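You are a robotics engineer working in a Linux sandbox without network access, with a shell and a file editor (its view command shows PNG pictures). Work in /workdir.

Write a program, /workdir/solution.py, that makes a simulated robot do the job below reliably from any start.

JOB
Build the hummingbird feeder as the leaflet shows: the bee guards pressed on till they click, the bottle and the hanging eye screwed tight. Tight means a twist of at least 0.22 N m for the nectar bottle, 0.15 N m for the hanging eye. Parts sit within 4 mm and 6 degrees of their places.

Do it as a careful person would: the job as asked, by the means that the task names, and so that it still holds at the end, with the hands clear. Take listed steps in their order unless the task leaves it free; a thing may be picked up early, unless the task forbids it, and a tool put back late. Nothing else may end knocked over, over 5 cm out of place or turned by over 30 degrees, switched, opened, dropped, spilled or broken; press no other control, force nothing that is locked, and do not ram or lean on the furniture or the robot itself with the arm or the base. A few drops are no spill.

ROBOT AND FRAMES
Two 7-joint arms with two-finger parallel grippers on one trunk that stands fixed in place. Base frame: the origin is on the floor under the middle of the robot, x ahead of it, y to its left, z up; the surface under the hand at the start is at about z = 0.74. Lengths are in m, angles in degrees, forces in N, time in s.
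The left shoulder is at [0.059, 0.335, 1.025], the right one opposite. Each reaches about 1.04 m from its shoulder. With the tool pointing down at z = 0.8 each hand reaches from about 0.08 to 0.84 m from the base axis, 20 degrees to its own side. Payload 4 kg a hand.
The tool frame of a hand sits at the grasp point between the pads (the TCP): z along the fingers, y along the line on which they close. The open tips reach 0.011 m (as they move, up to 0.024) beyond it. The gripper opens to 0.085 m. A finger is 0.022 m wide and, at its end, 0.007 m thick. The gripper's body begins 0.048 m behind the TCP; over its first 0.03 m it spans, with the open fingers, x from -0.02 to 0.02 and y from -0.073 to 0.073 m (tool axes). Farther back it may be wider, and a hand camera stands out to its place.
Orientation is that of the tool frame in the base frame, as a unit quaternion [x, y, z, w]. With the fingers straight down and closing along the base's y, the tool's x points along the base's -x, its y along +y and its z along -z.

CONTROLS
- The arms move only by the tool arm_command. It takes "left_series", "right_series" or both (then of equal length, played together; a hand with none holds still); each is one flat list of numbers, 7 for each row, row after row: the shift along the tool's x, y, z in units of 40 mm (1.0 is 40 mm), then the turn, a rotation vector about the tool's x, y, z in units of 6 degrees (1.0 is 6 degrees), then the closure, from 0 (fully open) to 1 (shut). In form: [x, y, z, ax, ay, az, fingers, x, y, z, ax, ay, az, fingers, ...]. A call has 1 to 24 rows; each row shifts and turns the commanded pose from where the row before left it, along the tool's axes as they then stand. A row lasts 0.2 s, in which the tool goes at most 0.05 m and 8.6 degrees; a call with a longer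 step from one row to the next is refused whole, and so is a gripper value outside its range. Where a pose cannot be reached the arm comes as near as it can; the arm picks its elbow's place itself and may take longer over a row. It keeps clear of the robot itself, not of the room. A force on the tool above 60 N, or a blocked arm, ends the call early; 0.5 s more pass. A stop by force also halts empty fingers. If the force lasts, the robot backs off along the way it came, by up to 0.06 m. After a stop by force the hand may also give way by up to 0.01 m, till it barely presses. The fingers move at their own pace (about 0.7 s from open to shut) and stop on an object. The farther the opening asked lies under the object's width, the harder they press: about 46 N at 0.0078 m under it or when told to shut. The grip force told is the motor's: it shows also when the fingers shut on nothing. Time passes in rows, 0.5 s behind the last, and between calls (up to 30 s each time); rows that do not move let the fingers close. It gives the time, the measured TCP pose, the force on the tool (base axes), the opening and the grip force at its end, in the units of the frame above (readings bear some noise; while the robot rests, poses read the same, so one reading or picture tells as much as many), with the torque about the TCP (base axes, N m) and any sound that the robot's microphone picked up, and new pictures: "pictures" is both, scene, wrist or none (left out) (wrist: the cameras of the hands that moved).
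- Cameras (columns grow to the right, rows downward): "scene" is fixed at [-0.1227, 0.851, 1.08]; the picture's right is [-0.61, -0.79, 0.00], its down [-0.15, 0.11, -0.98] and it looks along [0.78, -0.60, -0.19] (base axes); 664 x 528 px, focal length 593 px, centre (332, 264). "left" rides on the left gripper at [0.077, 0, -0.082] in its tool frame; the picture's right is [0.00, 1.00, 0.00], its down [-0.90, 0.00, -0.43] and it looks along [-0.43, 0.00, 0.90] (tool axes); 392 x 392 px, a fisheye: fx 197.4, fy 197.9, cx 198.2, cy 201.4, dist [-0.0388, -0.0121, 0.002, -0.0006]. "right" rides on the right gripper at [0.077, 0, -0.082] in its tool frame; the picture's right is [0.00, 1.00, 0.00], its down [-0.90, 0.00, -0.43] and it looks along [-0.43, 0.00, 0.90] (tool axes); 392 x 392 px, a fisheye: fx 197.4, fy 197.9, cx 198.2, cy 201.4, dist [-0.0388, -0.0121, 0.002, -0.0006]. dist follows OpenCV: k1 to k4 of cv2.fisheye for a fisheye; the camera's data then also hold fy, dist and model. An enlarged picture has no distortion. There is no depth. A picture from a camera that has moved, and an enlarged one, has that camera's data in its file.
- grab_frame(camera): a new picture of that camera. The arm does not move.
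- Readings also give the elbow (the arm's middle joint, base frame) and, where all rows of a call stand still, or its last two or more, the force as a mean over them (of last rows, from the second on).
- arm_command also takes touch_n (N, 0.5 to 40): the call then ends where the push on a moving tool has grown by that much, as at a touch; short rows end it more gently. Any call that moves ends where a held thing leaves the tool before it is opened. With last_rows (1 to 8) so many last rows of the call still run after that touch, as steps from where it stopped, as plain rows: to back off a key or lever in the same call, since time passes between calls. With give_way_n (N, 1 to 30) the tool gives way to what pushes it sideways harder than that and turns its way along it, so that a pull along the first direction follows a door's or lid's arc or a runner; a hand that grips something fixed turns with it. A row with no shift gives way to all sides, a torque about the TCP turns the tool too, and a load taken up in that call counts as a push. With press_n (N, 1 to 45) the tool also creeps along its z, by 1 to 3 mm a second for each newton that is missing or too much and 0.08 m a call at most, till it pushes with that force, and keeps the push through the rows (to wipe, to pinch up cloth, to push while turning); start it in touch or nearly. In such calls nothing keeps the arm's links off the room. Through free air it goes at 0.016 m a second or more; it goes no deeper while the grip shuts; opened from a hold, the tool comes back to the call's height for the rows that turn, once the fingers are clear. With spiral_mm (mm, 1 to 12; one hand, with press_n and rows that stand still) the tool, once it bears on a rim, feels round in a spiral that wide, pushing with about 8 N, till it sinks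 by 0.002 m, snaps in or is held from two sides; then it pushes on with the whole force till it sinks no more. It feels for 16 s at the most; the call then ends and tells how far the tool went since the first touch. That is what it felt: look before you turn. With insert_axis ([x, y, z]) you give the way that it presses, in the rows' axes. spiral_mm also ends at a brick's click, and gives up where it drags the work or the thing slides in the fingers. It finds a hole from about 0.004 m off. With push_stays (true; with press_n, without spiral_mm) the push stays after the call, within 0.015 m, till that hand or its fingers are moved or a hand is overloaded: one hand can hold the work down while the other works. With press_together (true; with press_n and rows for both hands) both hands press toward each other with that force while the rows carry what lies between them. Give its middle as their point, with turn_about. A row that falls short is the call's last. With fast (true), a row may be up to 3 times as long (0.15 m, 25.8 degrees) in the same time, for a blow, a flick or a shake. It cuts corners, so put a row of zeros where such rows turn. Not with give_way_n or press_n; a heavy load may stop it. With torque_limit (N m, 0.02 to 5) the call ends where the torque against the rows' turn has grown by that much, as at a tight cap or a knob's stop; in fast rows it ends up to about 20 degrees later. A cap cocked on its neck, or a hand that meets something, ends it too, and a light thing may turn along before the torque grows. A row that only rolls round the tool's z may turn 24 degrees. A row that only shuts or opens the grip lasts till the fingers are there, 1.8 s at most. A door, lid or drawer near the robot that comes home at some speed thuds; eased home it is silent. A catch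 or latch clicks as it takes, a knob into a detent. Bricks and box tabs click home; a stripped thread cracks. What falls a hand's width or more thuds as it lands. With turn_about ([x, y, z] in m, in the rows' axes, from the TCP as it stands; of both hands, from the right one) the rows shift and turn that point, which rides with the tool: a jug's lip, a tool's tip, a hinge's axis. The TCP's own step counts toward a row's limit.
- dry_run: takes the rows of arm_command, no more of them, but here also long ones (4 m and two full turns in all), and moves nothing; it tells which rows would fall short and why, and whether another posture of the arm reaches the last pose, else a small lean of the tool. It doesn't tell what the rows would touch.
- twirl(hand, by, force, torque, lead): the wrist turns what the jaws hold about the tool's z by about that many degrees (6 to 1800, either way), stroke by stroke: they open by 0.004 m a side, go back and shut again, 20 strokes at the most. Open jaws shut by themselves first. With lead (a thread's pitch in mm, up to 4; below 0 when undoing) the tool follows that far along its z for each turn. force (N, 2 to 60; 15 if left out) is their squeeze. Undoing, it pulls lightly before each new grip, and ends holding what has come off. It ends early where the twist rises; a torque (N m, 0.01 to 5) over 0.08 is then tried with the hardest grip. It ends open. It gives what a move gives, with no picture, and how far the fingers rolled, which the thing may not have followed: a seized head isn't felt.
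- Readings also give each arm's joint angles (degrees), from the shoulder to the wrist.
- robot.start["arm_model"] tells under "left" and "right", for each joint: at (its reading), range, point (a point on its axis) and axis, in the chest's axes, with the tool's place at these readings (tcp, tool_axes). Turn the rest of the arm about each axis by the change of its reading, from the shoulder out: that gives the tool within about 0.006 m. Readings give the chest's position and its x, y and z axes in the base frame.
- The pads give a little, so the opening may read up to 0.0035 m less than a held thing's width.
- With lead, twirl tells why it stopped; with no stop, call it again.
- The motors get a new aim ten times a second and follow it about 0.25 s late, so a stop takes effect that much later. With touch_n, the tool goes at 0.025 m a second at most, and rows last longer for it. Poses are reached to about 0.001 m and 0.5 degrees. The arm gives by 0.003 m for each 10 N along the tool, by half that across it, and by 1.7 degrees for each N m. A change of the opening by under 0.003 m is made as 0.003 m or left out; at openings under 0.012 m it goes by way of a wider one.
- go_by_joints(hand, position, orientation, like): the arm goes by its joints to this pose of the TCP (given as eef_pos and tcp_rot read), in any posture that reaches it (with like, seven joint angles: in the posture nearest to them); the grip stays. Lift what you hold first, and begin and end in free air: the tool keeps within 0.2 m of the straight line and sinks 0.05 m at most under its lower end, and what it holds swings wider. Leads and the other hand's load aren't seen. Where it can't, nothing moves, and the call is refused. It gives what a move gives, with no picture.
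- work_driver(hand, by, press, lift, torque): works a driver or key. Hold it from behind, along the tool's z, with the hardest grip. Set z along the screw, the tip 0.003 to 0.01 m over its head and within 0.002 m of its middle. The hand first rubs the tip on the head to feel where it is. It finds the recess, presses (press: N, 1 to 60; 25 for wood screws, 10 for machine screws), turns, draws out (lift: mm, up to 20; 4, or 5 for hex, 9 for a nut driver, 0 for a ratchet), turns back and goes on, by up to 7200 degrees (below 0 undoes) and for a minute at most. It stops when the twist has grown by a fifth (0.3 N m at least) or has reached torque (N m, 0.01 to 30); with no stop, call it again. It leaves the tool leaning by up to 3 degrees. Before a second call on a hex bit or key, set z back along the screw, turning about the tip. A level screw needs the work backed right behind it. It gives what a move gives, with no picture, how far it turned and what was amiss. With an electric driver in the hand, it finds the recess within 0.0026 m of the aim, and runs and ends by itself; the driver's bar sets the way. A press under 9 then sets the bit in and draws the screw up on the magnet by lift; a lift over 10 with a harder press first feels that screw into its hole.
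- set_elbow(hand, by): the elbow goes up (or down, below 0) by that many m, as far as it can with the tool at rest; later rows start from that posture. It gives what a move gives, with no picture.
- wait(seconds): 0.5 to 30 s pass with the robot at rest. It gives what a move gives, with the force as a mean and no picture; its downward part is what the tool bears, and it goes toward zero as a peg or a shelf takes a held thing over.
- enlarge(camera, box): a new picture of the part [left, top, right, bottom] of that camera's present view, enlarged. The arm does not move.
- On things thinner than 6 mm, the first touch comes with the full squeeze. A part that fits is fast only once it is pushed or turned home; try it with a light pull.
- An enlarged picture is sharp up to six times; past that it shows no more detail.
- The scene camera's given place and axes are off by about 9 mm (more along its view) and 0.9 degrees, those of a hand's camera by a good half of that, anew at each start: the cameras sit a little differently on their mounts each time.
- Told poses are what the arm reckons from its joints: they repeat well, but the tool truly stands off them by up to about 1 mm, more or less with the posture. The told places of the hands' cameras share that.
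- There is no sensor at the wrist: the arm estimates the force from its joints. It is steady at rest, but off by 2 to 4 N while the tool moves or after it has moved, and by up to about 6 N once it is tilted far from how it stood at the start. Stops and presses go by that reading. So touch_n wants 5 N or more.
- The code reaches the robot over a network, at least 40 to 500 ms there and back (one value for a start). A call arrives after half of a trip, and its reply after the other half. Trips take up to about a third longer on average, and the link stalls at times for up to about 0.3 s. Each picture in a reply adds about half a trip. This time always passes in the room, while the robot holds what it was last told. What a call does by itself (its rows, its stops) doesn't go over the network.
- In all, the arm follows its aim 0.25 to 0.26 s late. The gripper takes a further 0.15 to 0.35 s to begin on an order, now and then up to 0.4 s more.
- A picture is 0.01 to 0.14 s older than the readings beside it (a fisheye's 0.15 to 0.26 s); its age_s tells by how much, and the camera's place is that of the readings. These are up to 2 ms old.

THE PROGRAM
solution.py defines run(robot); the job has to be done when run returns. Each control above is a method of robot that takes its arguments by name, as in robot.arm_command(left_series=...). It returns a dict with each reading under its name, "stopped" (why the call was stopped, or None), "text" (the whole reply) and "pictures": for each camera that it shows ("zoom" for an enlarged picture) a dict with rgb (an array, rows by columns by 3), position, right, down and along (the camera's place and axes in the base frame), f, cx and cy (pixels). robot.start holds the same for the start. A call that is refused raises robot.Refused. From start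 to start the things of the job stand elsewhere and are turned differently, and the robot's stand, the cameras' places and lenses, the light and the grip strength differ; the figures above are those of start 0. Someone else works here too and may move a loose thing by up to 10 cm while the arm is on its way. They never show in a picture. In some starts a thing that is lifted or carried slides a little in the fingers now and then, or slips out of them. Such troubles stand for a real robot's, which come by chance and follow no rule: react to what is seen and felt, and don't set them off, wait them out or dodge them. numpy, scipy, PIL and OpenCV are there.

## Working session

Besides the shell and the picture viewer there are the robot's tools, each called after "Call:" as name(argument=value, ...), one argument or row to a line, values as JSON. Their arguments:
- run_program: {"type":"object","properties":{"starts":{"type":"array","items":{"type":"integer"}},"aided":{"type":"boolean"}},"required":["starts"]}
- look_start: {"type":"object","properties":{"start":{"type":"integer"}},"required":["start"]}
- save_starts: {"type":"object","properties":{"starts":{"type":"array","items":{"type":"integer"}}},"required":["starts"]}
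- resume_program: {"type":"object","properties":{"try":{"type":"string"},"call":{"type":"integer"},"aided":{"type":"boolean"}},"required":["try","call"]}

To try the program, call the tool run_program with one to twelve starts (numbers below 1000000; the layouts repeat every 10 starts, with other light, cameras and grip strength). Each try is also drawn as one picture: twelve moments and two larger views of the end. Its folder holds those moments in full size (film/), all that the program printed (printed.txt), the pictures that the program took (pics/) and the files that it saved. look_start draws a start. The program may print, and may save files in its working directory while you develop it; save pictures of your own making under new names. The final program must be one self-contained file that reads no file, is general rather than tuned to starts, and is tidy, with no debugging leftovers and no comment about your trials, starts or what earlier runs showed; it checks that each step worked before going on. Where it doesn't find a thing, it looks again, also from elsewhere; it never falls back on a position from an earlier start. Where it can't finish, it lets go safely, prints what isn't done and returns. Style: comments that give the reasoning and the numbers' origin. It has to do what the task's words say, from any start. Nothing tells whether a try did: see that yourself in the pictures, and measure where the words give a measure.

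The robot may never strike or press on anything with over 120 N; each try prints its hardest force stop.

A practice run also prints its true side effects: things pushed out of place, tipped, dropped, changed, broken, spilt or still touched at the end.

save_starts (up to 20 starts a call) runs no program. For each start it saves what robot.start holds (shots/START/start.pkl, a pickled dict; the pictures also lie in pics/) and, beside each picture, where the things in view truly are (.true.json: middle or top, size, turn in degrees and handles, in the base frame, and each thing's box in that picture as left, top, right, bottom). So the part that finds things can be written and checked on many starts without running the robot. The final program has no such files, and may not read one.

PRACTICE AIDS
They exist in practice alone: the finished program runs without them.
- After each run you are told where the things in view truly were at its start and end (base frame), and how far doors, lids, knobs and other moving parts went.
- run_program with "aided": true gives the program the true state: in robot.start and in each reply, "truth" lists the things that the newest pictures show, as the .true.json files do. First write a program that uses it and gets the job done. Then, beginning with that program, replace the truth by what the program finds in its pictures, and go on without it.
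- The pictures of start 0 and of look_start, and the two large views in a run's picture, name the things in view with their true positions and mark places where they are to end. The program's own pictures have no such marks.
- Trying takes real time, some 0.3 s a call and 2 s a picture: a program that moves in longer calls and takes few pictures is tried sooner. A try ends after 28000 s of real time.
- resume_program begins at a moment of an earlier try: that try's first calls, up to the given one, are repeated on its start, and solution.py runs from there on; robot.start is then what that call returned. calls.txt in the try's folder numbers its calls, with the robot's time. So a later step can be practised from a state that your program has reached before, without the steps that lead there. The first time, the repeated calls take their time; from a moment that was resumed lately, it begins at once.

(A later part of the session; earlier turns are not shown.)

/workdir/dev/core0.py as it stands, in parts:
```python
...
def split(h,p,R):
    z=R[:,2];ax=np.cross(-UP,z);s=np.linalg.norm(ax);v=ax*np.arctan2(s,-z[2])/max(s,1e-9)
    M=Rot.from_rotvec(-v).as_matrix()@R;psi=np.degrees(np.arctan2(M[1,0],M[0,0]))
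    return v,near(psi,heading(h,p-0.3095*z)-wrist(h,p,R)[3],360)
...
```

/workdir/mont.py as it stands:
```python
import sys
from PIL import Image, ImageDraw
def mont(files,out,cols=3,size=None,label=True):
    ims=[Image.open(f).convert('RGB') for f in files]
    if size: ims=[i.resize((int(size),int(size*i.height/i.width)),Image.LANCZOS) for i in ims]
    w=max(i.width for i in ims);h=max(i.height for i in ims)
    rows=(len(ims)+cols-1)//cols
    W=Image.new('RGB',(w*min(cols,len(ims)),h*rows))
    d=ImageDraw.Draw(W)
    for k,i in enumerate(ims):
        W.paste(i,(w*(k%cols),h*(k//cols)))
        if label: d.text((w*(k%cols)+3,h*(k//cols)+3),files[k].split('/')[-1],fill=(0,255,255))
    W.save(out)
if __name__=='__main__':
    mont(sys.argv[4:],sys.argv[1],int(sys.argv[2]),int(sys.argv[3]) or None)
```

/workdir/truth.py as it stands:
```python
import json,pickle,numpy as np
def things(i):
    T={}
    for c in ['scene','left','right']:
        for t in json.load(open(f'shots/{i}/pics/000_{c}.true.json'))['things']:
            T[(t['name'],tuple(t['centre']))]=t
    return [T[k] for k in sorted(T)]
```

```bash
cd /workdir; cat dev/t_sh.py dev/t_fl.py dev/shapefit.py; ls start0/pics runs/011_start41 | head -120; ls pics
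```

```text
from shapefit import *
M=pickle.load(open('/tmp/mounts2.pkl','rb'))
def views(pat,runs=('011_start4*',)):
    out=[]
    for r in runs:
        for f in sorted(glob.glob(f'runs/{r}/0*_{pat}.png')):
            s=int(f.split('/')[1].split('start')[1]);d=load(f)
            if d['hand']=='scene': continue
            m=M.get((s,d['hand'])) if f.startswith('runs/011') else None
            v=mkview(f,m if m is not None else np.zeros(6));v.m=m if m is not None else np.zeros(6);v.cal=m is not None
            if v.eye[2]>0.8: out.append(v)
    return out
def go(build,P,keys,sets,name,mk,turns=(0,),dof=None,rounds=(8,6,4,3,2,2),crop=None,minsup=0.2):
    G=[]
    for V in sets:
        for v in V:
            try: t=truthof(v,name)
            except ValueError: continue
            if np.abs(v.project(np.array(t['centre']))-196).max()>120: continue
            f=fit(v,build(P),mk(t),0.005 if v.cal else 0.014,turns)
            if f.support>minsup: G.append(dict(views=[v],pose=f.pose,mount=v.m,dof=dof or [.02,.02,0.0003 if v.cal else 0.01,0,0,10 if build(P).period else 0]))
    print(name,len(G));P=shapefit(build,P,keys,G,False,rounds,2.0)
    print([round(fit(g['views'][0],build(P),g['pose'],0.002).support,2) for g in G])
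    idx=np.linspace(0,len(G)-1,4).astype(int)
    return [draw(G[i]['views'][0],[(build(P),G[i]['pose'])]) for i in idx]
up=lambda t,dy=0: Pose(np.array(t['centre'])*FLAT+UP*t['foot_top_z'][0],spin(UP*(t['yaw']+dy)))
def guard(P): return Shape({'yellow':[lathe([(P['r0'],0),(P['r0'],P['z1']),(P['r2'],12),(P['r3'],14),(1.5,15)])]})
def gasket(P): return Shape({'black':hoop([(P['ri'],0),(P['ro'],0),(P['ro'],6),(P['ri'],6)])})
def moat(P): return Shape({'red':[lathe([(P['r0'],0),(P['r1'],20)],sides=40)]},[(0,0,20,P['ri']),(0,0,P['zb'],P['rb']),(0,0,P['zb'],P['rh'])])
def base(P): return Shape({'red':[lathe([(P['rf'],P['z0']),(P['rf'],8)],sides=64),lathe([(66,8),(66,26),(65,29),(62,30)],sides=64)]},[(*at,54,P['rp']) for at in fives(P['pc'])]+[(0,0,50,P['rn']),(0,0,50,P['rni'])],72)
def ring(P): return Shape({'green':hoop([(P['bi'],0),(P['bo'],0),(P['bo'],14),(P['bi'],14)],40)+hoop(tube(P['rt'],P['rm'],P['zt']),40)+[Pose(np.zeros(3),spin(UP*72*k))(box((70,97),(-P['sw'],P['sw']),(P['s0'],P['s1']))) for k in range(5)]},[],72)
if __name__=='__main__':
    ims=[]
    ims+=go(guard,dict(r0=8,z1=9,r2=6.8,r3=4.3),['r0','z1','r2','r3'],[views('top bee guard'),views('guard_hover'),views('bee guard_hover',['010*','005*'])],'bee guard',up)
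    ims+=go(gasket,dict(ri=13.5,ro=20),['ri','ro'],[views('top gasket'),views('gasket_hover')],'gasket',up)
    ims+=go(moat,dict(r0=27,r1=27,ri=23.6,rb=8,rh=3.7,zb=20),['r0','r1','ri','rb','rh','zb'],[views('top ant moat'),views('ant moat_hover',['009*','010*'])],'ant moat',up)
    ims+=go(base,dict(rf=74,z0=4,rp=3.6,pc=46,rn=12,rni=9.5),['rf','rp','pc','rn','rni'],[views('top base')],'feeder base',lambda t:up(t,-18))
    ims+=go(ring,dict(bi=67.2,bo=72.7,rt=3.8,rm=98,zt=7,sw=4,s0=4,s1=10),['bi','bo','rt','rm','zt','sw'],[views('top ring')],'perch ring',lambda t:up(t,-18))
    sheet(ims,5,w=392)
from shapefit import *
def flower(P):
    return Shape({'white':[lathe([(9.6,0),(9.6,10)]),lathe([(P['rc'],P['zc']),(P['rc2'],P['zt'])],sides=40)]+[lathe([(P['rp'],P['zp']),(P['rp'],P['zt'])],at) for at in fives(P['dp'])]},[(0,0,P['zt'],P['rh'])],72)
P=dict(dp=8.3,rp=7.5,zp=10,zt=14,rh=4.4,rc=14.8,zc=10,rc2=12)
M=pickle.load(open('/tmp/mounts.pkl','rb'));G=[]
for (s,h),m in M.items():
    V=[mkview(f) for f in files(f'011_start{s}','cal')];V=[v for v in V if v.d['hand']==h]
    t=truthof(V[0],'feeder flower');g=Pose(np.array(t['centre'])*FLAT+UP*0.74,spin(UP*(t['yaw']-18)));S=flower(P)
    F=[fit(v,S,g,0.016,[0,36] if s==43 else [0]) for v in V];m,pose,res=calibrate([f.edges for f in F],F[0].pose,np.zeros(6));pose.p[2]=0.74
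    F=[fit(v,S,pose,0.004) for v in V];m,pose,res=calibrate([f.edges for f in F],pose,m);m[2]+=pose.p[2]-0.74;pose.p[2]=0.74
    G.append(dict(views=V,pose=pose,mount=m,dof=[.02,.02,0,0,0,10],key=(s,h),g=g))
P=shapefit(flower,P,['dp','rp','zp','rh','rc','zc'],G,True,(8,6,4,3,3,2,2))
for g in G: print(g['key'],(g['mount'][:3]*1e3).round(1),g['mount'][3:].round(2),((g['pose'].p-g['g'].p)*1e3).round(1),round(nearest(g['pose'].yaw-g['g'].yaw,0,72),1),[round(fit(v,flower(P),g['pose'],0.002).support,2) for v in g['views']])
print(np.mean([g['mount'] for g in G],0))
pickle.dump({g['key']:g['mount'] for g in G},open('/tmp/mounts2.pkl','wb'))
sheet([draw(v,[(flower(P),g['pose'])],3)[250:930,250:930] for g in G[5:9] for v in g['views'][:2]],4,w=480)
from vt import *
from scipy.optimize import least_squares
from scipy.sparse import lil_matrix
Pose.__call__=lambda s,p: np.asarray(p)[...,:3]@s.R.T+s.p
_lathe=lathe
def aug(build,P,keys):
    S=build(P);D=[build({**P,k:P[k]+0.01}) for k in keys]
    sol={c:[np.hstack([s]+[(d.solids[c][i]-s)/0.01 for d in D]) for i,s in enumerate(L)] for c,L in S.solids.items()}
    cre=[np.hstack([_lathe([(r,z)],(x,y),32)]+[(_lathe([(d.creases[i][3],d.creases[i][2])],d.creases[i][:2],32)-_lathe([(r,z)],(x,y),32))/0.01 for d in D]) for i,(x,y,z,r) in enumerate(S.creases)]
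    return sol,cre
def edges_aug(v,A,pose,reach):
    sol,cre=A;cs=outline(v,Shape(sol),pose) if sol else []
    for c in cre: cs+=outline(v,Shape({'shade':[c]}),pose)
    return gather(v,cs,[find_edges(v,c,reach) for c in cs])
def shapefit(build,P,keys,groups,freemount=False,rounds=(6,4,3,2),prior=1.0):
    # groups: dict(views, pose, mount, dof)
    P=dict(P);K=len(keys)
    for reach in rounds:
        A=aug(build,P,keys);Hs=np.eye(K+1)/prior**2;gs=np.zeros(K+1);keep=[];allr=[]
        for g in groups:
            for v in g['views']: v.mount(g['mount'])
            E=[edges_aug(v,A,g['pose'],reach) for v in g['views']]
            sp=np.array(([0.006]*3+[0.7]*3 if freemount else [0]*6)+list(g['dof']),float);fr=np.flatnonzero(sp)
            def miss(x,d):
                out=[]
                for e in E:
                    e.view.mount(g['mount']+x[:6]);X=e.points[:,:3]+np.einsum('nkj,k->nj',e.points[:,3:].reshape(-1,K,3),d[:K])
                    out.append(np.sum((e.pixels-e.view.project(g['pose'].nudged(x[6:])(X)))*e.normals,1)-d[K])
                return np.concatenate(out)
            r=miss(np.zeros(12),np.zeros(K+1));w=np.concatenate([e.weight for e in E]);w=w/(1+(r/(reach/2))**2)**2*100*len(E)/len(w);allr.append(r[w>0.05*w.max()])
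            Jx=np.stack([(miss(0.01*sp*(np.arange(12)==k),np.zeros(K+1))-r)/0.01 for k in fr],1);Jd=np.stack([(miss(np.zeros(12),0.01*(np.arange(K+1)==k))-r)/0.01 for k in range(K+1)],1)
            Hxx=Jx.T@(Jx*w[:,None])+np.eye(len(fr));Hxd=Jx.T@(Jd*w[:,None]);gx=Jx.T@(r*w);Hi=np.linalg.inv(Hxx)
            Hs+=Jd.T@(Jd*w[:,None])-Hxd.T@Hi@Hxd;gs+=Jd.T@(r*w)-Hxd.T@Hi@gx;keep.append((g,sp,fr,Hi,Hxd,gx))
        d=-np.linalg.solve(Hs,gs)
        for k,x in zip(keys,d): P[k]=round(float(P[k]+x),3)
        for g,sp,fr,Hi,Hxd,gx in keep:
            x=np.zeros(12);x[fr]=-Hi@(gx+Hxd@d)*sp[fr];g['mount']=g['mount']+x[:6];g['pose']=g['pose'].nudged(x[6:])
            for v in g['views']: v.mount(g['mount'])
        print('res %.2f fat %.2f'%(np.median(np.abs(np.concatenate(allr))),d[K]),{k:round(P[k],2) for k in keys})
    print('sd',dict(zip(keys,np.sqrt(np.diag(np.linalg.inv(Hs))).round(2).tolist())))
    return P
runs/011_start41:
001_sv_fish.pkl
001_sv_fish.png
002_sv_tile.pkl
002_sv_tile.png
003_sv_tile.pkl
003_sv_tile.png
004_sv_tile.pkl
004_sv_tile.png
005_sv_tile.pkl
005_sv_tile.png
006_cal.pkl
006_cal.png
007_cal.pkl
007_cal.png
008_cal.pkl
008_cal.png
009_cal.pkl
009_cal.png
010_cal.pkl
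010_cal.png
011_top ant moat.pkl
011_top ant moat.png
012_wide ant moat.pkl
012_wide ant moat.png
013_top bee guard.pkl
013_top bee guard.png
014_wide bee guard.pkl
014_wide bee guard.png
015_sv_fish.pkl
015_sv_fish.png
016_sv_tile.pkl
016_sv_tile.png
017_sv_tile.pkl
017_sv_tile.png
018_sv_tile.pkl
018_sv_tile.png
019_sv_tile.pkl
019_sv_tile.png
020_sv_fish.pkl
020_sv_fish.png
021_sv_tile.pkl
021_sv_tile.png
022_sv_tile.pkl
022_sv_tile.png
023_sv_tile.pkl
023_sv_tile.png
024_sv_tile.pkl
024_sv_tile.png
025_cal.pkl
025_cal.png
026_cal.pkl
026_cal.png
027_cal.pkl
027_cal.png
028_cal.pkl
028_cal.png
029_cal.pkl
029_cal.png
030_top hanging eye.pkl
030_top hanging eye.png
031_wide hanging eye.pkl
031_wide hanging eye.png
032_top nectar bottle.pkl
032_top nectar bottle.png
033_wide nectar bottle.pkl
033_wide nectar bottle.png
034_top gasket.pkl
034_top gasket.png
035_wide gasket.pkl
035_wide gasket.png
036_top bee guard.pkl
036_top bee guard.png
037_wide bee guard.pkl
037_wide bee guard.png
038_top base.pkl
038_top base.png
039_top ring.pkl
039_top ring.png
040_perch ring_hover.pkl
040_perch ring_hover.png
041_perch ring_grip.pkl
041_perch ring_grip.png
042_ring_held.pkl
042_ring_held.png
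043_ring_scene.pkl
043_ring_scene.png
044_ring_over.pkl
044_ring_over.png
045_ring_scene.pkl
045_ring_scene.png
046_ring_on.pkl
046_ring_on.png
047_all.pkl
047_all.png
048_gasket_hover.pkl
048_gasket_hover.png
049_gasket_held.pkl
049_gasket_held.png
050_gasket_over.pkl
050_gasket_over.png
051_gasket_on.pkl
051_gasket_on.png
052_all.pkl
052_all.png
053_all.pkl
053_all.png
054_flower_hover.pkl
054_flower_hover.png
055_flower_grip.pkl
055_flower_grip.png
056_flower_before.pkl
056_flower_before.png
057_flower_over.pkl
057_flower_over.png
058_flower_on.pkl
058_flower_on.png
059_all.pkl
059_all.png
060_flower_hover.pkl
a.png
b.png
scenes.png
wrists.png
```

View /workdir/start0/pics/000_scene.png

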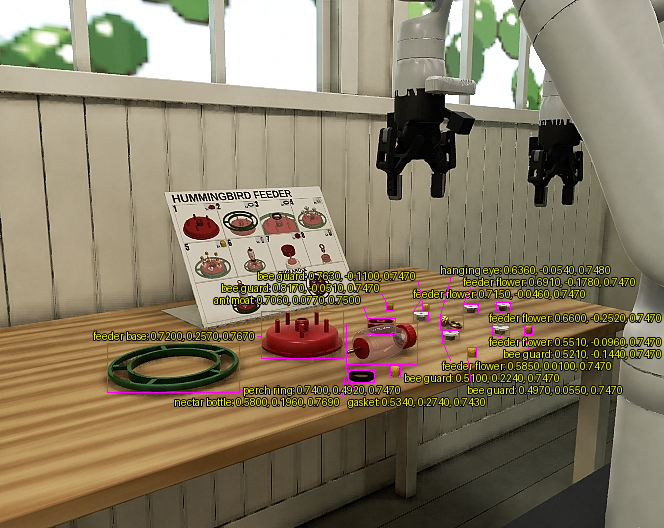

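```bash
cd /workdir; python3 mont.py /tmp/m1.png 5 0 runs/011_start41/00[1-5]_*.png runs/011_start41/01[5-9]_*.png runs/011_start41/02[0-4]_*.png; ls runs/011_start41/*.png | tail -32; python3 - <<'E'
import truth
for i in range(10):
    print(i, ' '.join(f"{t['name'].split()[-1][:3]}({t['centre'][0]:.2f},{t['centre'][1]:.2f}"+(f",{t['yaw']:.0f})" if t['name'] in('nectar bottle','hanging eye') else ')') for t in truth.things(i)))
E
```

```text
runs/011_start41/061_flower_grip.png
runs/011_start41/062_flower_before.png
runs/011_start41/063_flower_over.png
runs/011_start41/064_flower_on.png
runs/011_start41/065_all.png
runs/011_start41/066_flower_hover.png
runs/011_start41/067_flower_grip.png
runs/011_start41/068_flower_before.png
runs/011_start41/069_flower_over.png
runs/011_start41/070_flower_on.png
runs/011_start41/071_all.png
runs/011_start41/072_guard_hover.png
runs/011_start41/073_guard_grip.png
runs/011_start41/074_guard_before.png
runs/011_start41/075_guard_over.png
runs/011_start41/076_guard_on.png
runs/011_start41/077_guard_on2.png
runs/011_start41/078_all.png
runs/011_start41/079_guard_hover.png
runs/011_start41/080_guard_grip.png
runs/011_start41/081_guard_before.png
runs/011_start41/082_guard_over.png
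runs/011_start41/083_guard_on.png
runs/011_start41/084_all.png
runs/011_start41/085_guard_hover.png
runs/011_start41/086_guard_grip.png
runs/011_start41/087_guard_before.png
runs/011_start41/088_guard_over.png
runs/011_start41/089_guard_on.png
runs/011_start41/090_guard_on2.png
runs/011_start41/091_top feeder.png
runs/011_start41/film.png
0 moa(0.71,0.08) gua(0.50,0.06) gua(0.51,0.22) gua(0.52,-0.14) gua(0.76,-0.11) gua(0.82,-0.05) bas(0.72,0.26) flo(0.55,-0.10) flo(0.58,0.01) flo(0.66,-0.25) flo(0.69,-0.18) flo(0.71,-0.05) gas(0.53,0.27) eye(0.64,-0.05,-54) bot(0.58,0.20,-86) rin(0.74,0.49)
1 moa(0.70,-0.20) gua(0.64,-0.23) gua(0.72,-0.14) gua(0.72,-0.08) gua(0.76,-0.08) gua(0.81,0.18) bas(0.63,0.24) flo(0.55,-0.00) flo(0.56,-0.12) flo(0.61,-0.27) flo(0.70,0.11) flo(0.71,-0.27) gas(0.59,0.12) eye(0.61,0.00,84) bot(0.84,0.01,-118) rin(0.69,0.50)
2 moa(0.73,-0.22) gua(0.50,0.15) gua(0.54,0.14) gua(0.58,-0.21) gua(0.73,-0.07) gua(0.79,0.05) bas(0.75,0.26) flo(0.54,-0.03) flo(0.62,-0.02) flo(0.67,0.14) flo(0.67,-0.08) flo(0.89,0.01) gas(0.53,0.28) eye(0.64,-0.26,25) bot(0.61,0.27,-86) rin(0.66,0.59)
3 moa(0.56,0.09) gua(0.48,0.33) gua(0.53,-0.10) gua(0.60,-0.25) gua(0.60,-0.18) gua(0.73,-0.16) bas(0.75,0.21) flo(0.52,-0.29) flo(0.56,0.27) flo(0.64,0.10) flo(0.74,-0.10) flo(0.80,-0.20) gas(0.59,0.21) eye(0.67,-0.13,82) bot(0.77,0.03,71) rin(0.61,0.48)
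4 moa(0.65,-0.07) gua(0.60,0.23) gua(0.69,0.08) gua(0.72,-0.07) gua(0.79,-0.06) gua(0.86,-0.05) bas(0.76,0.24) flo(0.52,-0.12) flo(0.54,0.25) flo(0.61,0.06) flo(0.69,0.01) flo(0.75,0.08) gas(0.50,0.44) eye(0.55,0.03,69) bot(0.48,0.15,6) rin(0.70,0.55)
5 moa(0.54,-0.15) gua(0.51,-0.30) gua(0.60,-0.09) gua(0.67,-0.01) gua(0.72,-0.13) gua(0.80,0.12) bas(0.69,0.28) flo(0.51,0.28) flo(0.54,0.19) flo(0.57,-0.25) flo(0.57,0.07) flo(0.68,-0.28) gas(0.53,0.35) eye(0.83,-0.11,10) bot(0.69,0.09,-33) rin(0.70,0.53)
6 moa(0.54,0.05) gua(0.56,-0.14) gua(0.66,-0.01) gua(0.66,-0.23) gua(0.69,0.02) gua(0.70,-0.23) bas(0.67,0.13) flo(0.53,-0.21) flo(0.55,-0.31) flo(0.63,-0.39) flo(0.77,-0.17) flo(0.93,-0.19) gas(0.55,0.28) eye(0.75,-0.07,42) bot(0.53,-0.04,-174) rin(0.70,0.50)
7 moa(0.66,-0.10) gua(0.55,-0.08) gua(0.58,-0.03) gua(0.59,0.24) gua(0.66,-0.20) gua(0.72,-0.08) bas(0.75,0.14) flo(0.53,0.07) flo(0.59,-0.18) flo(0.60,0.06) flo(0.65,-0.28) flo(0.82,-0.00) gas(0.57,0.15) eye(0.72,-0.00,26) bot(0.76,-0.29,107) rin(0.69,0.42)
8 moa(0.58,-0.17) gua(0.51,-0.21) gua(0.56,-0.30) gua(0.64,-0.26) gua(0.72,-0.25) gua(0.81,-0.33) bas(0.71,0.18) flo(0.54,0.12) flo(0.57,0.05) flo(0.65,-0.41) flo(0.76,-0.17) flo(0.88,-0.25) gas(0.55,0.39) eye(0.69,-0.17,-79) bot(0.75,-0.00,-42) rin(0.72,0.41)
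9 moa(0.53,0.20) gua(0.57,0.09) gua(0.58,0.00) gua(0.59,0.05) gua(0.66,-0.09) gua(0.83,0.15) bas(0.69,0.20) flo(0.52,0.12) flo(0.57,-0.07) flo(0.57,-0.31) flo(0.69,-0.20) flo(0.85,-0.00) gas(0.53,0.45) eye(0.51,-0.04,137) bot(0.73,0.04,20) rin(0.74,0.45)
```

View /tmp/m1.png

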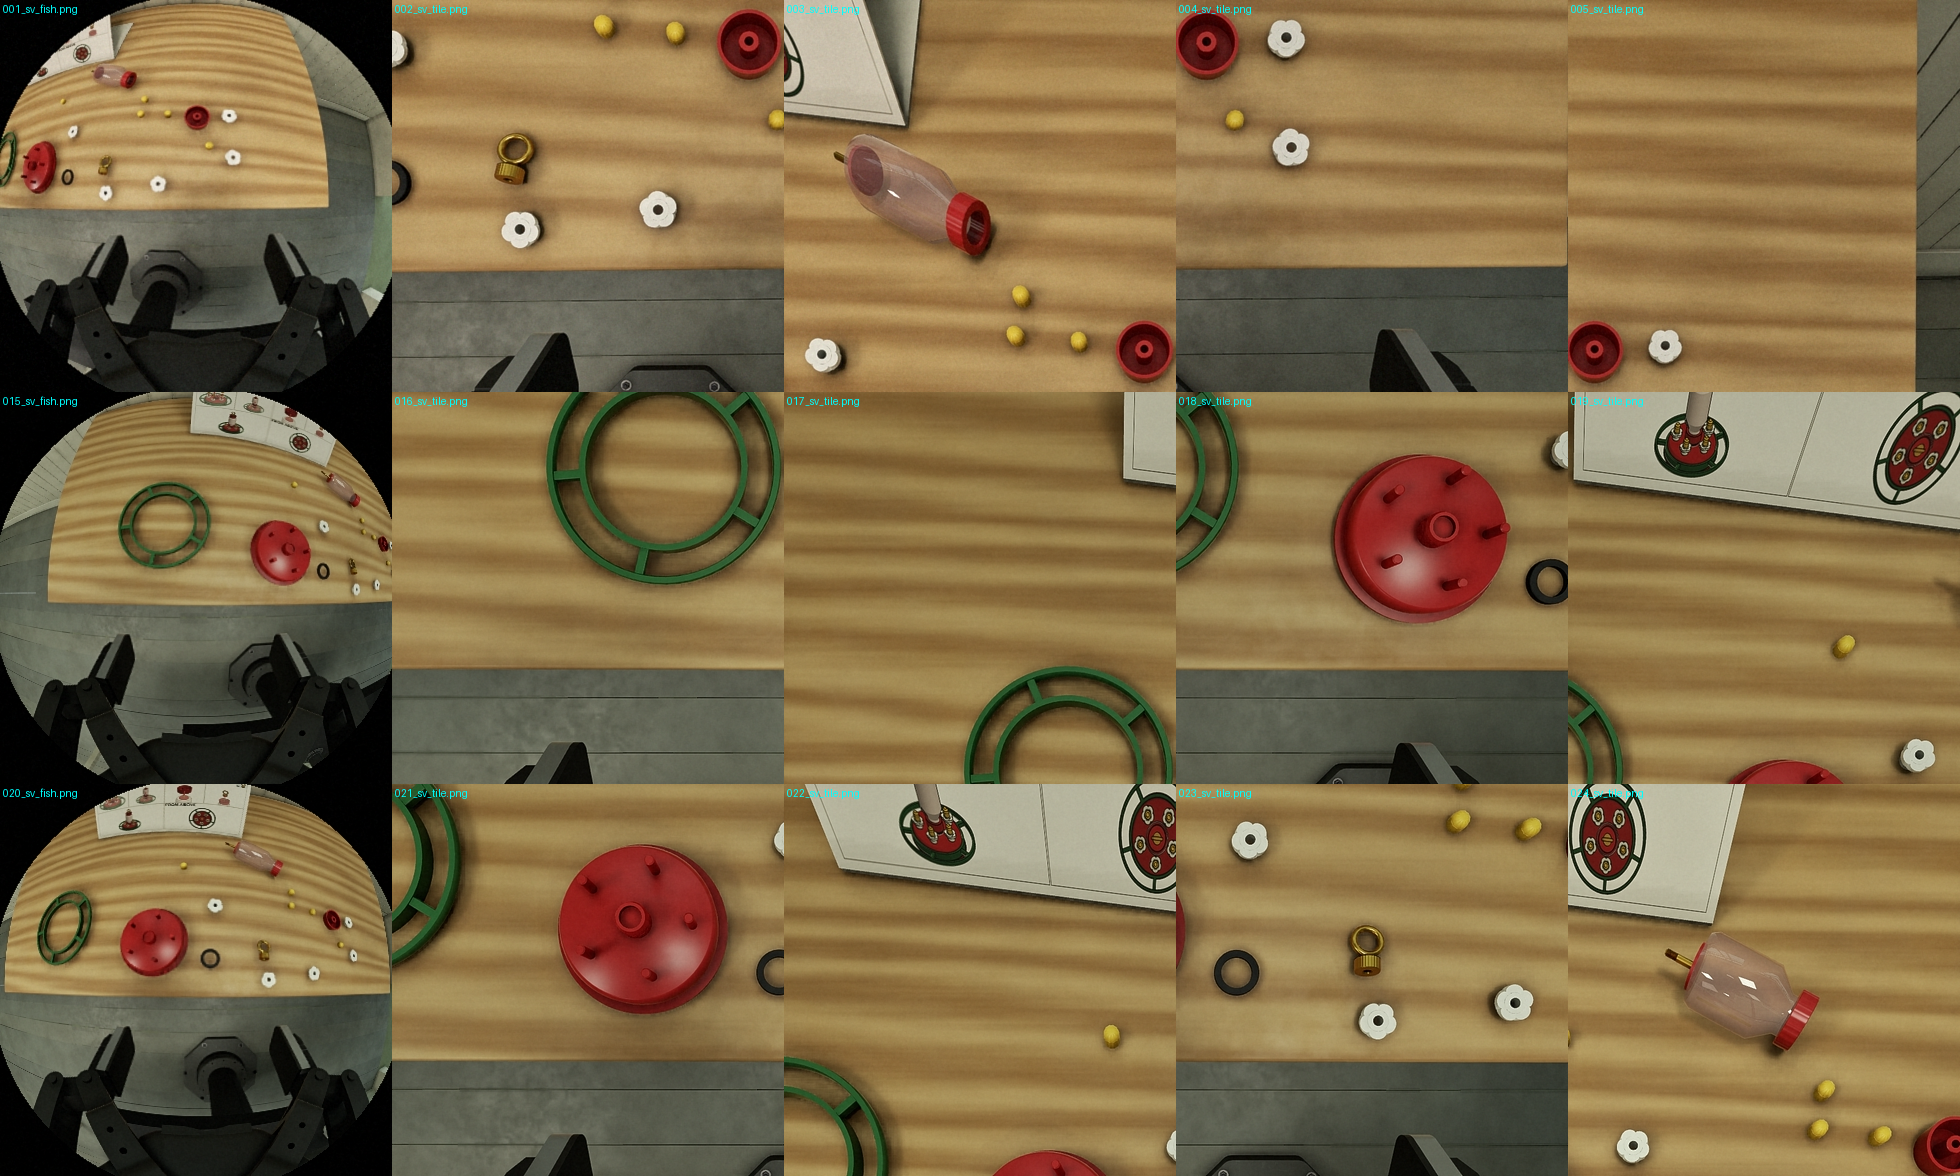

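```bash
cd /workdir; python3 mont.py /tmp/m1.png 6 320 $(ls runs/011_start41/0{40,41,42,44,46,48,49,50,51,54,55,56,57,58,60,61,62,63,64,72,73,74,75,76,79,80,81,82,83,91}_*.png | sed 's/ /?/g')
```

```text
(no output)
```

View /tmp/m1.png

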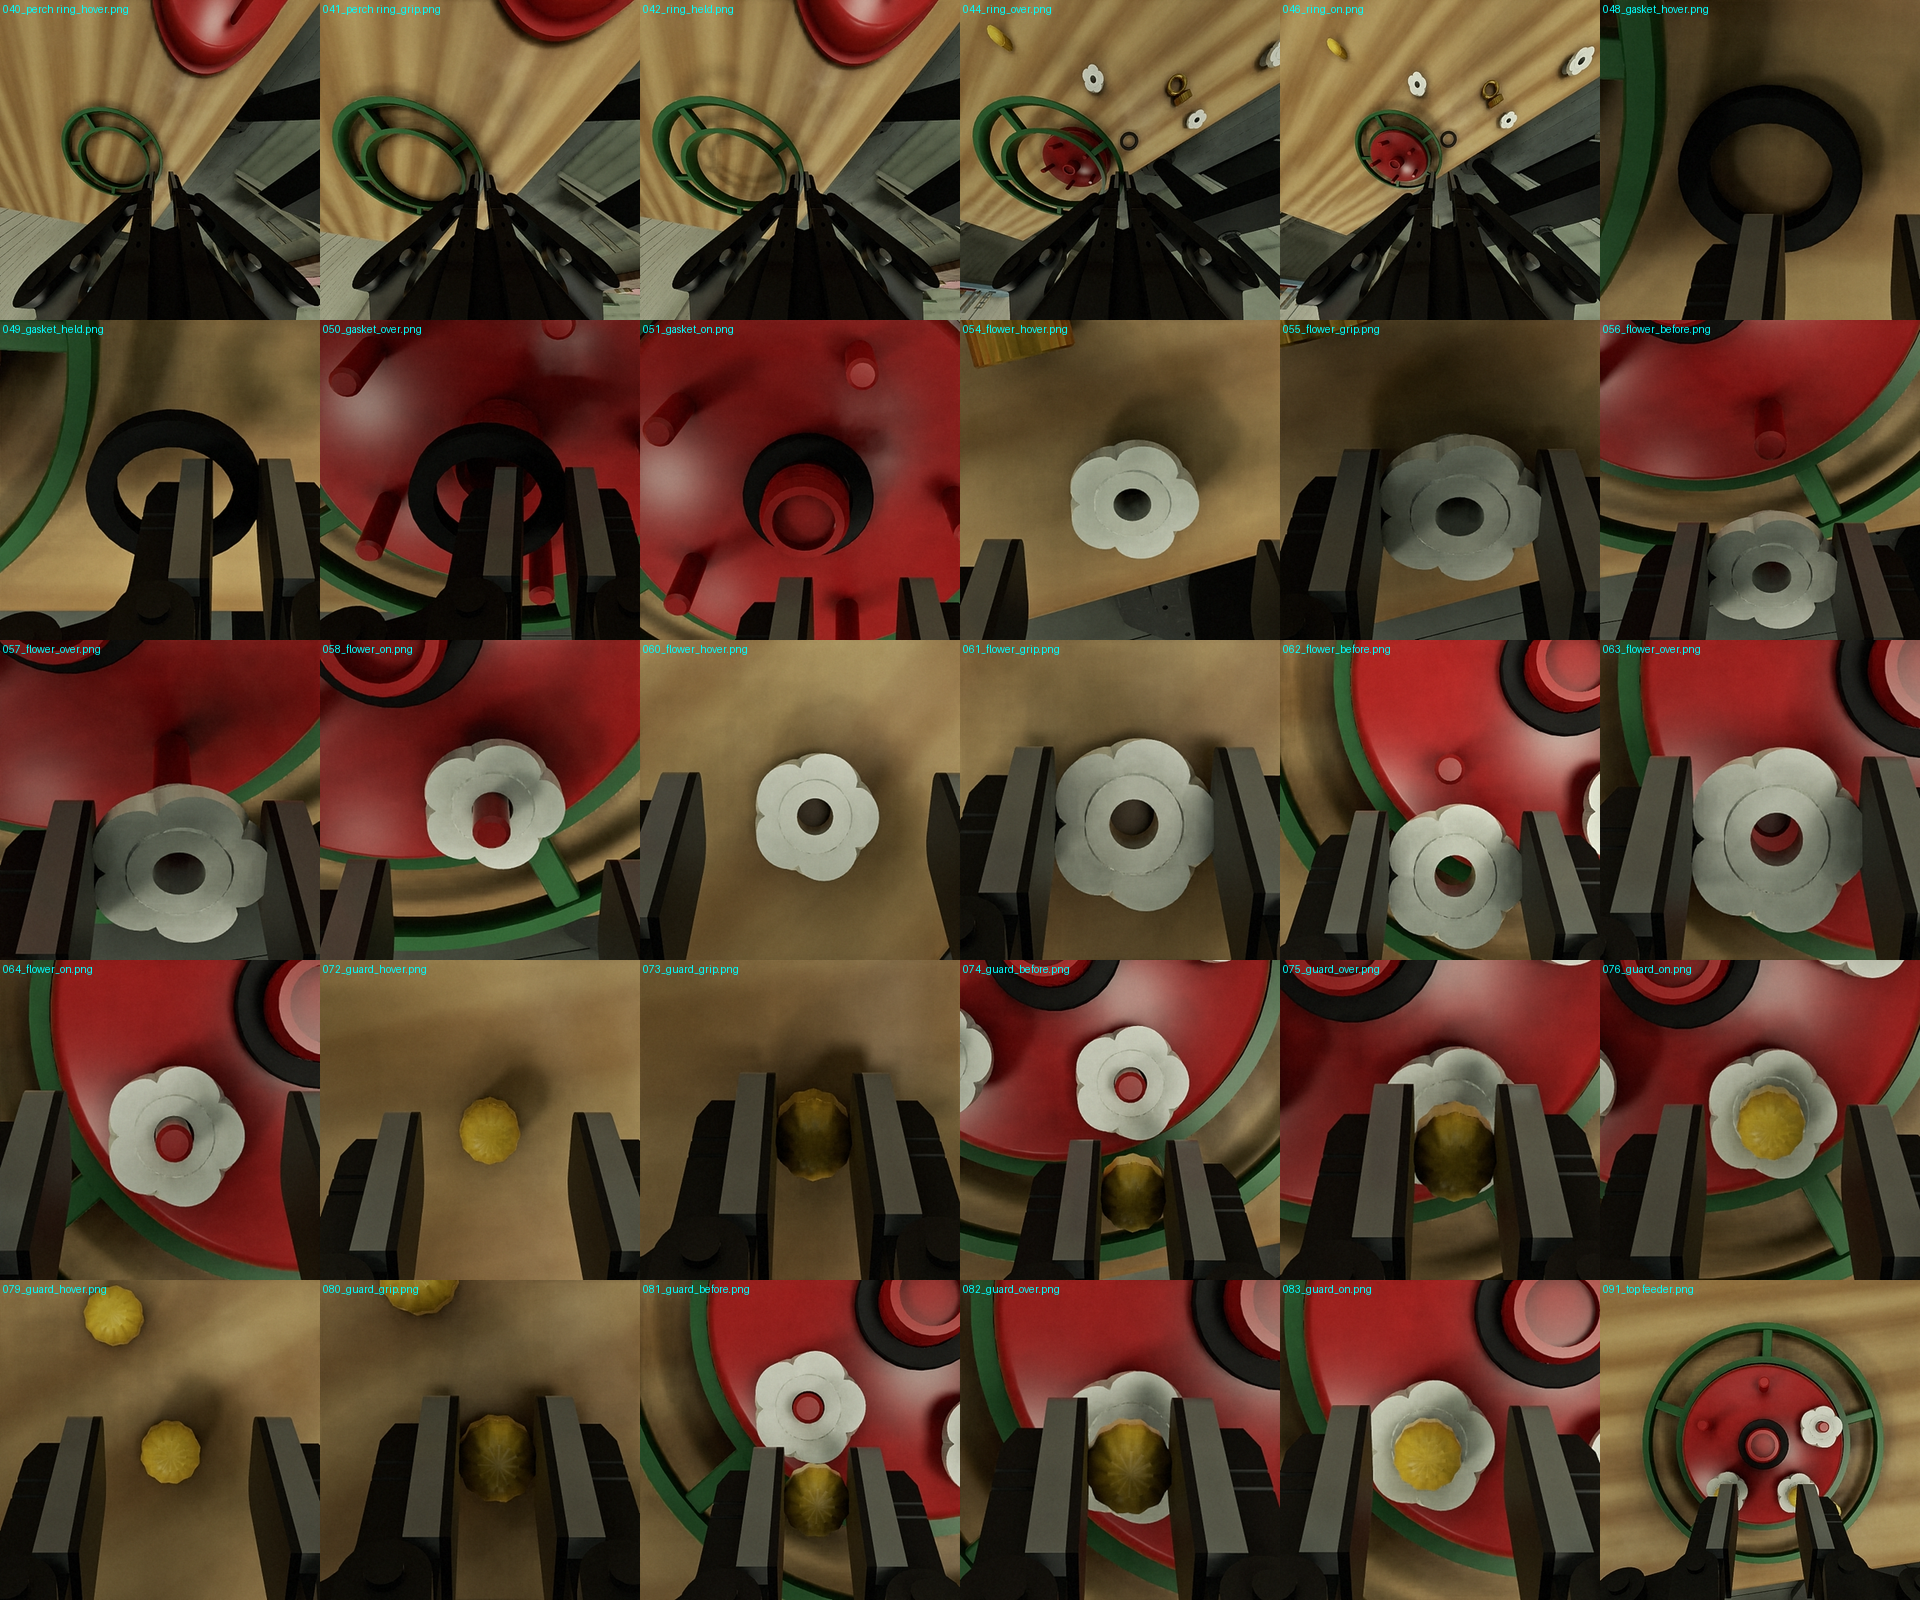

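```bash
cd /workdir; ls runs/010_start20/*.png | sed 's/.*\///' | tr '\n' ' '; ls runs/010_start30/*.png | sed 's/.*\///' | tr '\n' ' '; python3 - <<'E'
import glob,mont
f=sorted(glob.glob('runs/010_start20/0*.png'))
f=[x for x in f if not any(k in x for k in('all','flower','guard','gasket','ramp'))]
print(len(f))
mont.mont(f[:36],'/tmp/m1.png',6,320)
E
```

```text
001_all.png 002_gasket_hover.png 003_gasket_held.png 004_gasket_over.png 005_gasket_on.png 006_all.png 007_nectar bottle_hover.png 008_nectar bottle_grip.png 009_bottle_held.png 010_bottle_upright.png 011_scene.png 012_bottle_stands.png 013_all.png 014_feeder flower_hover.png 015_feeder flower_grip.png 016_flower_held.png 017_flower_over.png 018_flower_low.png 019_flower_on.png 020_all.png 021_bee guard_hover.png 022_bee guard_grip.png 023_guard_over.png 024_guard_low.png 025_guard_pushed.png 026_guard_on.png 027_all.png 028_eye_look.png 029_eye_hover.png 030_eye_grip.png 031_scene.png 032_eye_upright.png 033_scene.png 034_eye_stands.png 035_all.png 036_bottle_top.png 037_bottle_grip.png 038_bottle_over.png 039_scene.png 040_hold_pre.png 041_hold.png 042_scene.png 043_scene.png 044_scene.png 045_ramp.png 046_scene.png 047_all.png 048_ant moat_hover.png 049_ant moat_grip.png 050_moat_held.png 051_moat_over.png 052_moat_low.png 053_moat_on.png 054_all.png 055_all.png 056_hanging eye_hover.png 057_hanging eye_grip.png 058_eye_held.png 059_eye_over.png 060_eye_low.png 061_hold_pre.png 062_hold.png 063_scene.png 064_ramp.png film.png 001_all.png 002_gasket_hover.png 003_gasket_held.png 004_gasket_over.png 005_gasket_on.png 006_all.png 007_nectar bottle_hover.png 008_nectar bottle_grip.png 009_bottle_held.png 010_bottle_upright.png 011_scene.png 012_bottle_stands.png 013_all.png 014_feeder flower_hover.png 015_feeder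 flower_grip.png 016_flower_held.png 017_flower_over.png 018_flower_low.png 019_flower_on.png 020_all.png 021_bee guard_hover.png 022_bee guard_grip.png 023_guard_over.png 024_guard_low.png 025_guard_pushed.png 026_guard_on.png 027_all.png 028_eye_look.png 029_eye_hover.png 030_eye_grip.png 031_scene.png 032_eye_upright.png 033_scene.png 034_eye_stands.png 035_all.png 036_bottle_grip.png 037_bottle_over.png 038_scene.png 039_hold_pre.png 040_hold.png 041_scene.png 042_ramp.png 043_ramp.png 044_ramp.png 045_ramp.png 046_ramp.png 047_all.png 048_ant moat_hover.png 049_ant moat_grip.png 050_moat_held.png 051_moat_over.png 052_moat_low.png 053_moat_on.png 054_all.png 055_all.png 056_hanging eye_hover.png 057_hanging eye_grip.png 058_eye_held.png 059_eye_over.png 060_eye_low.png 061_hold_pre.png 062_hold.png 063_scene.png 064_ramp.png 065_ramp.png film.png 37
```

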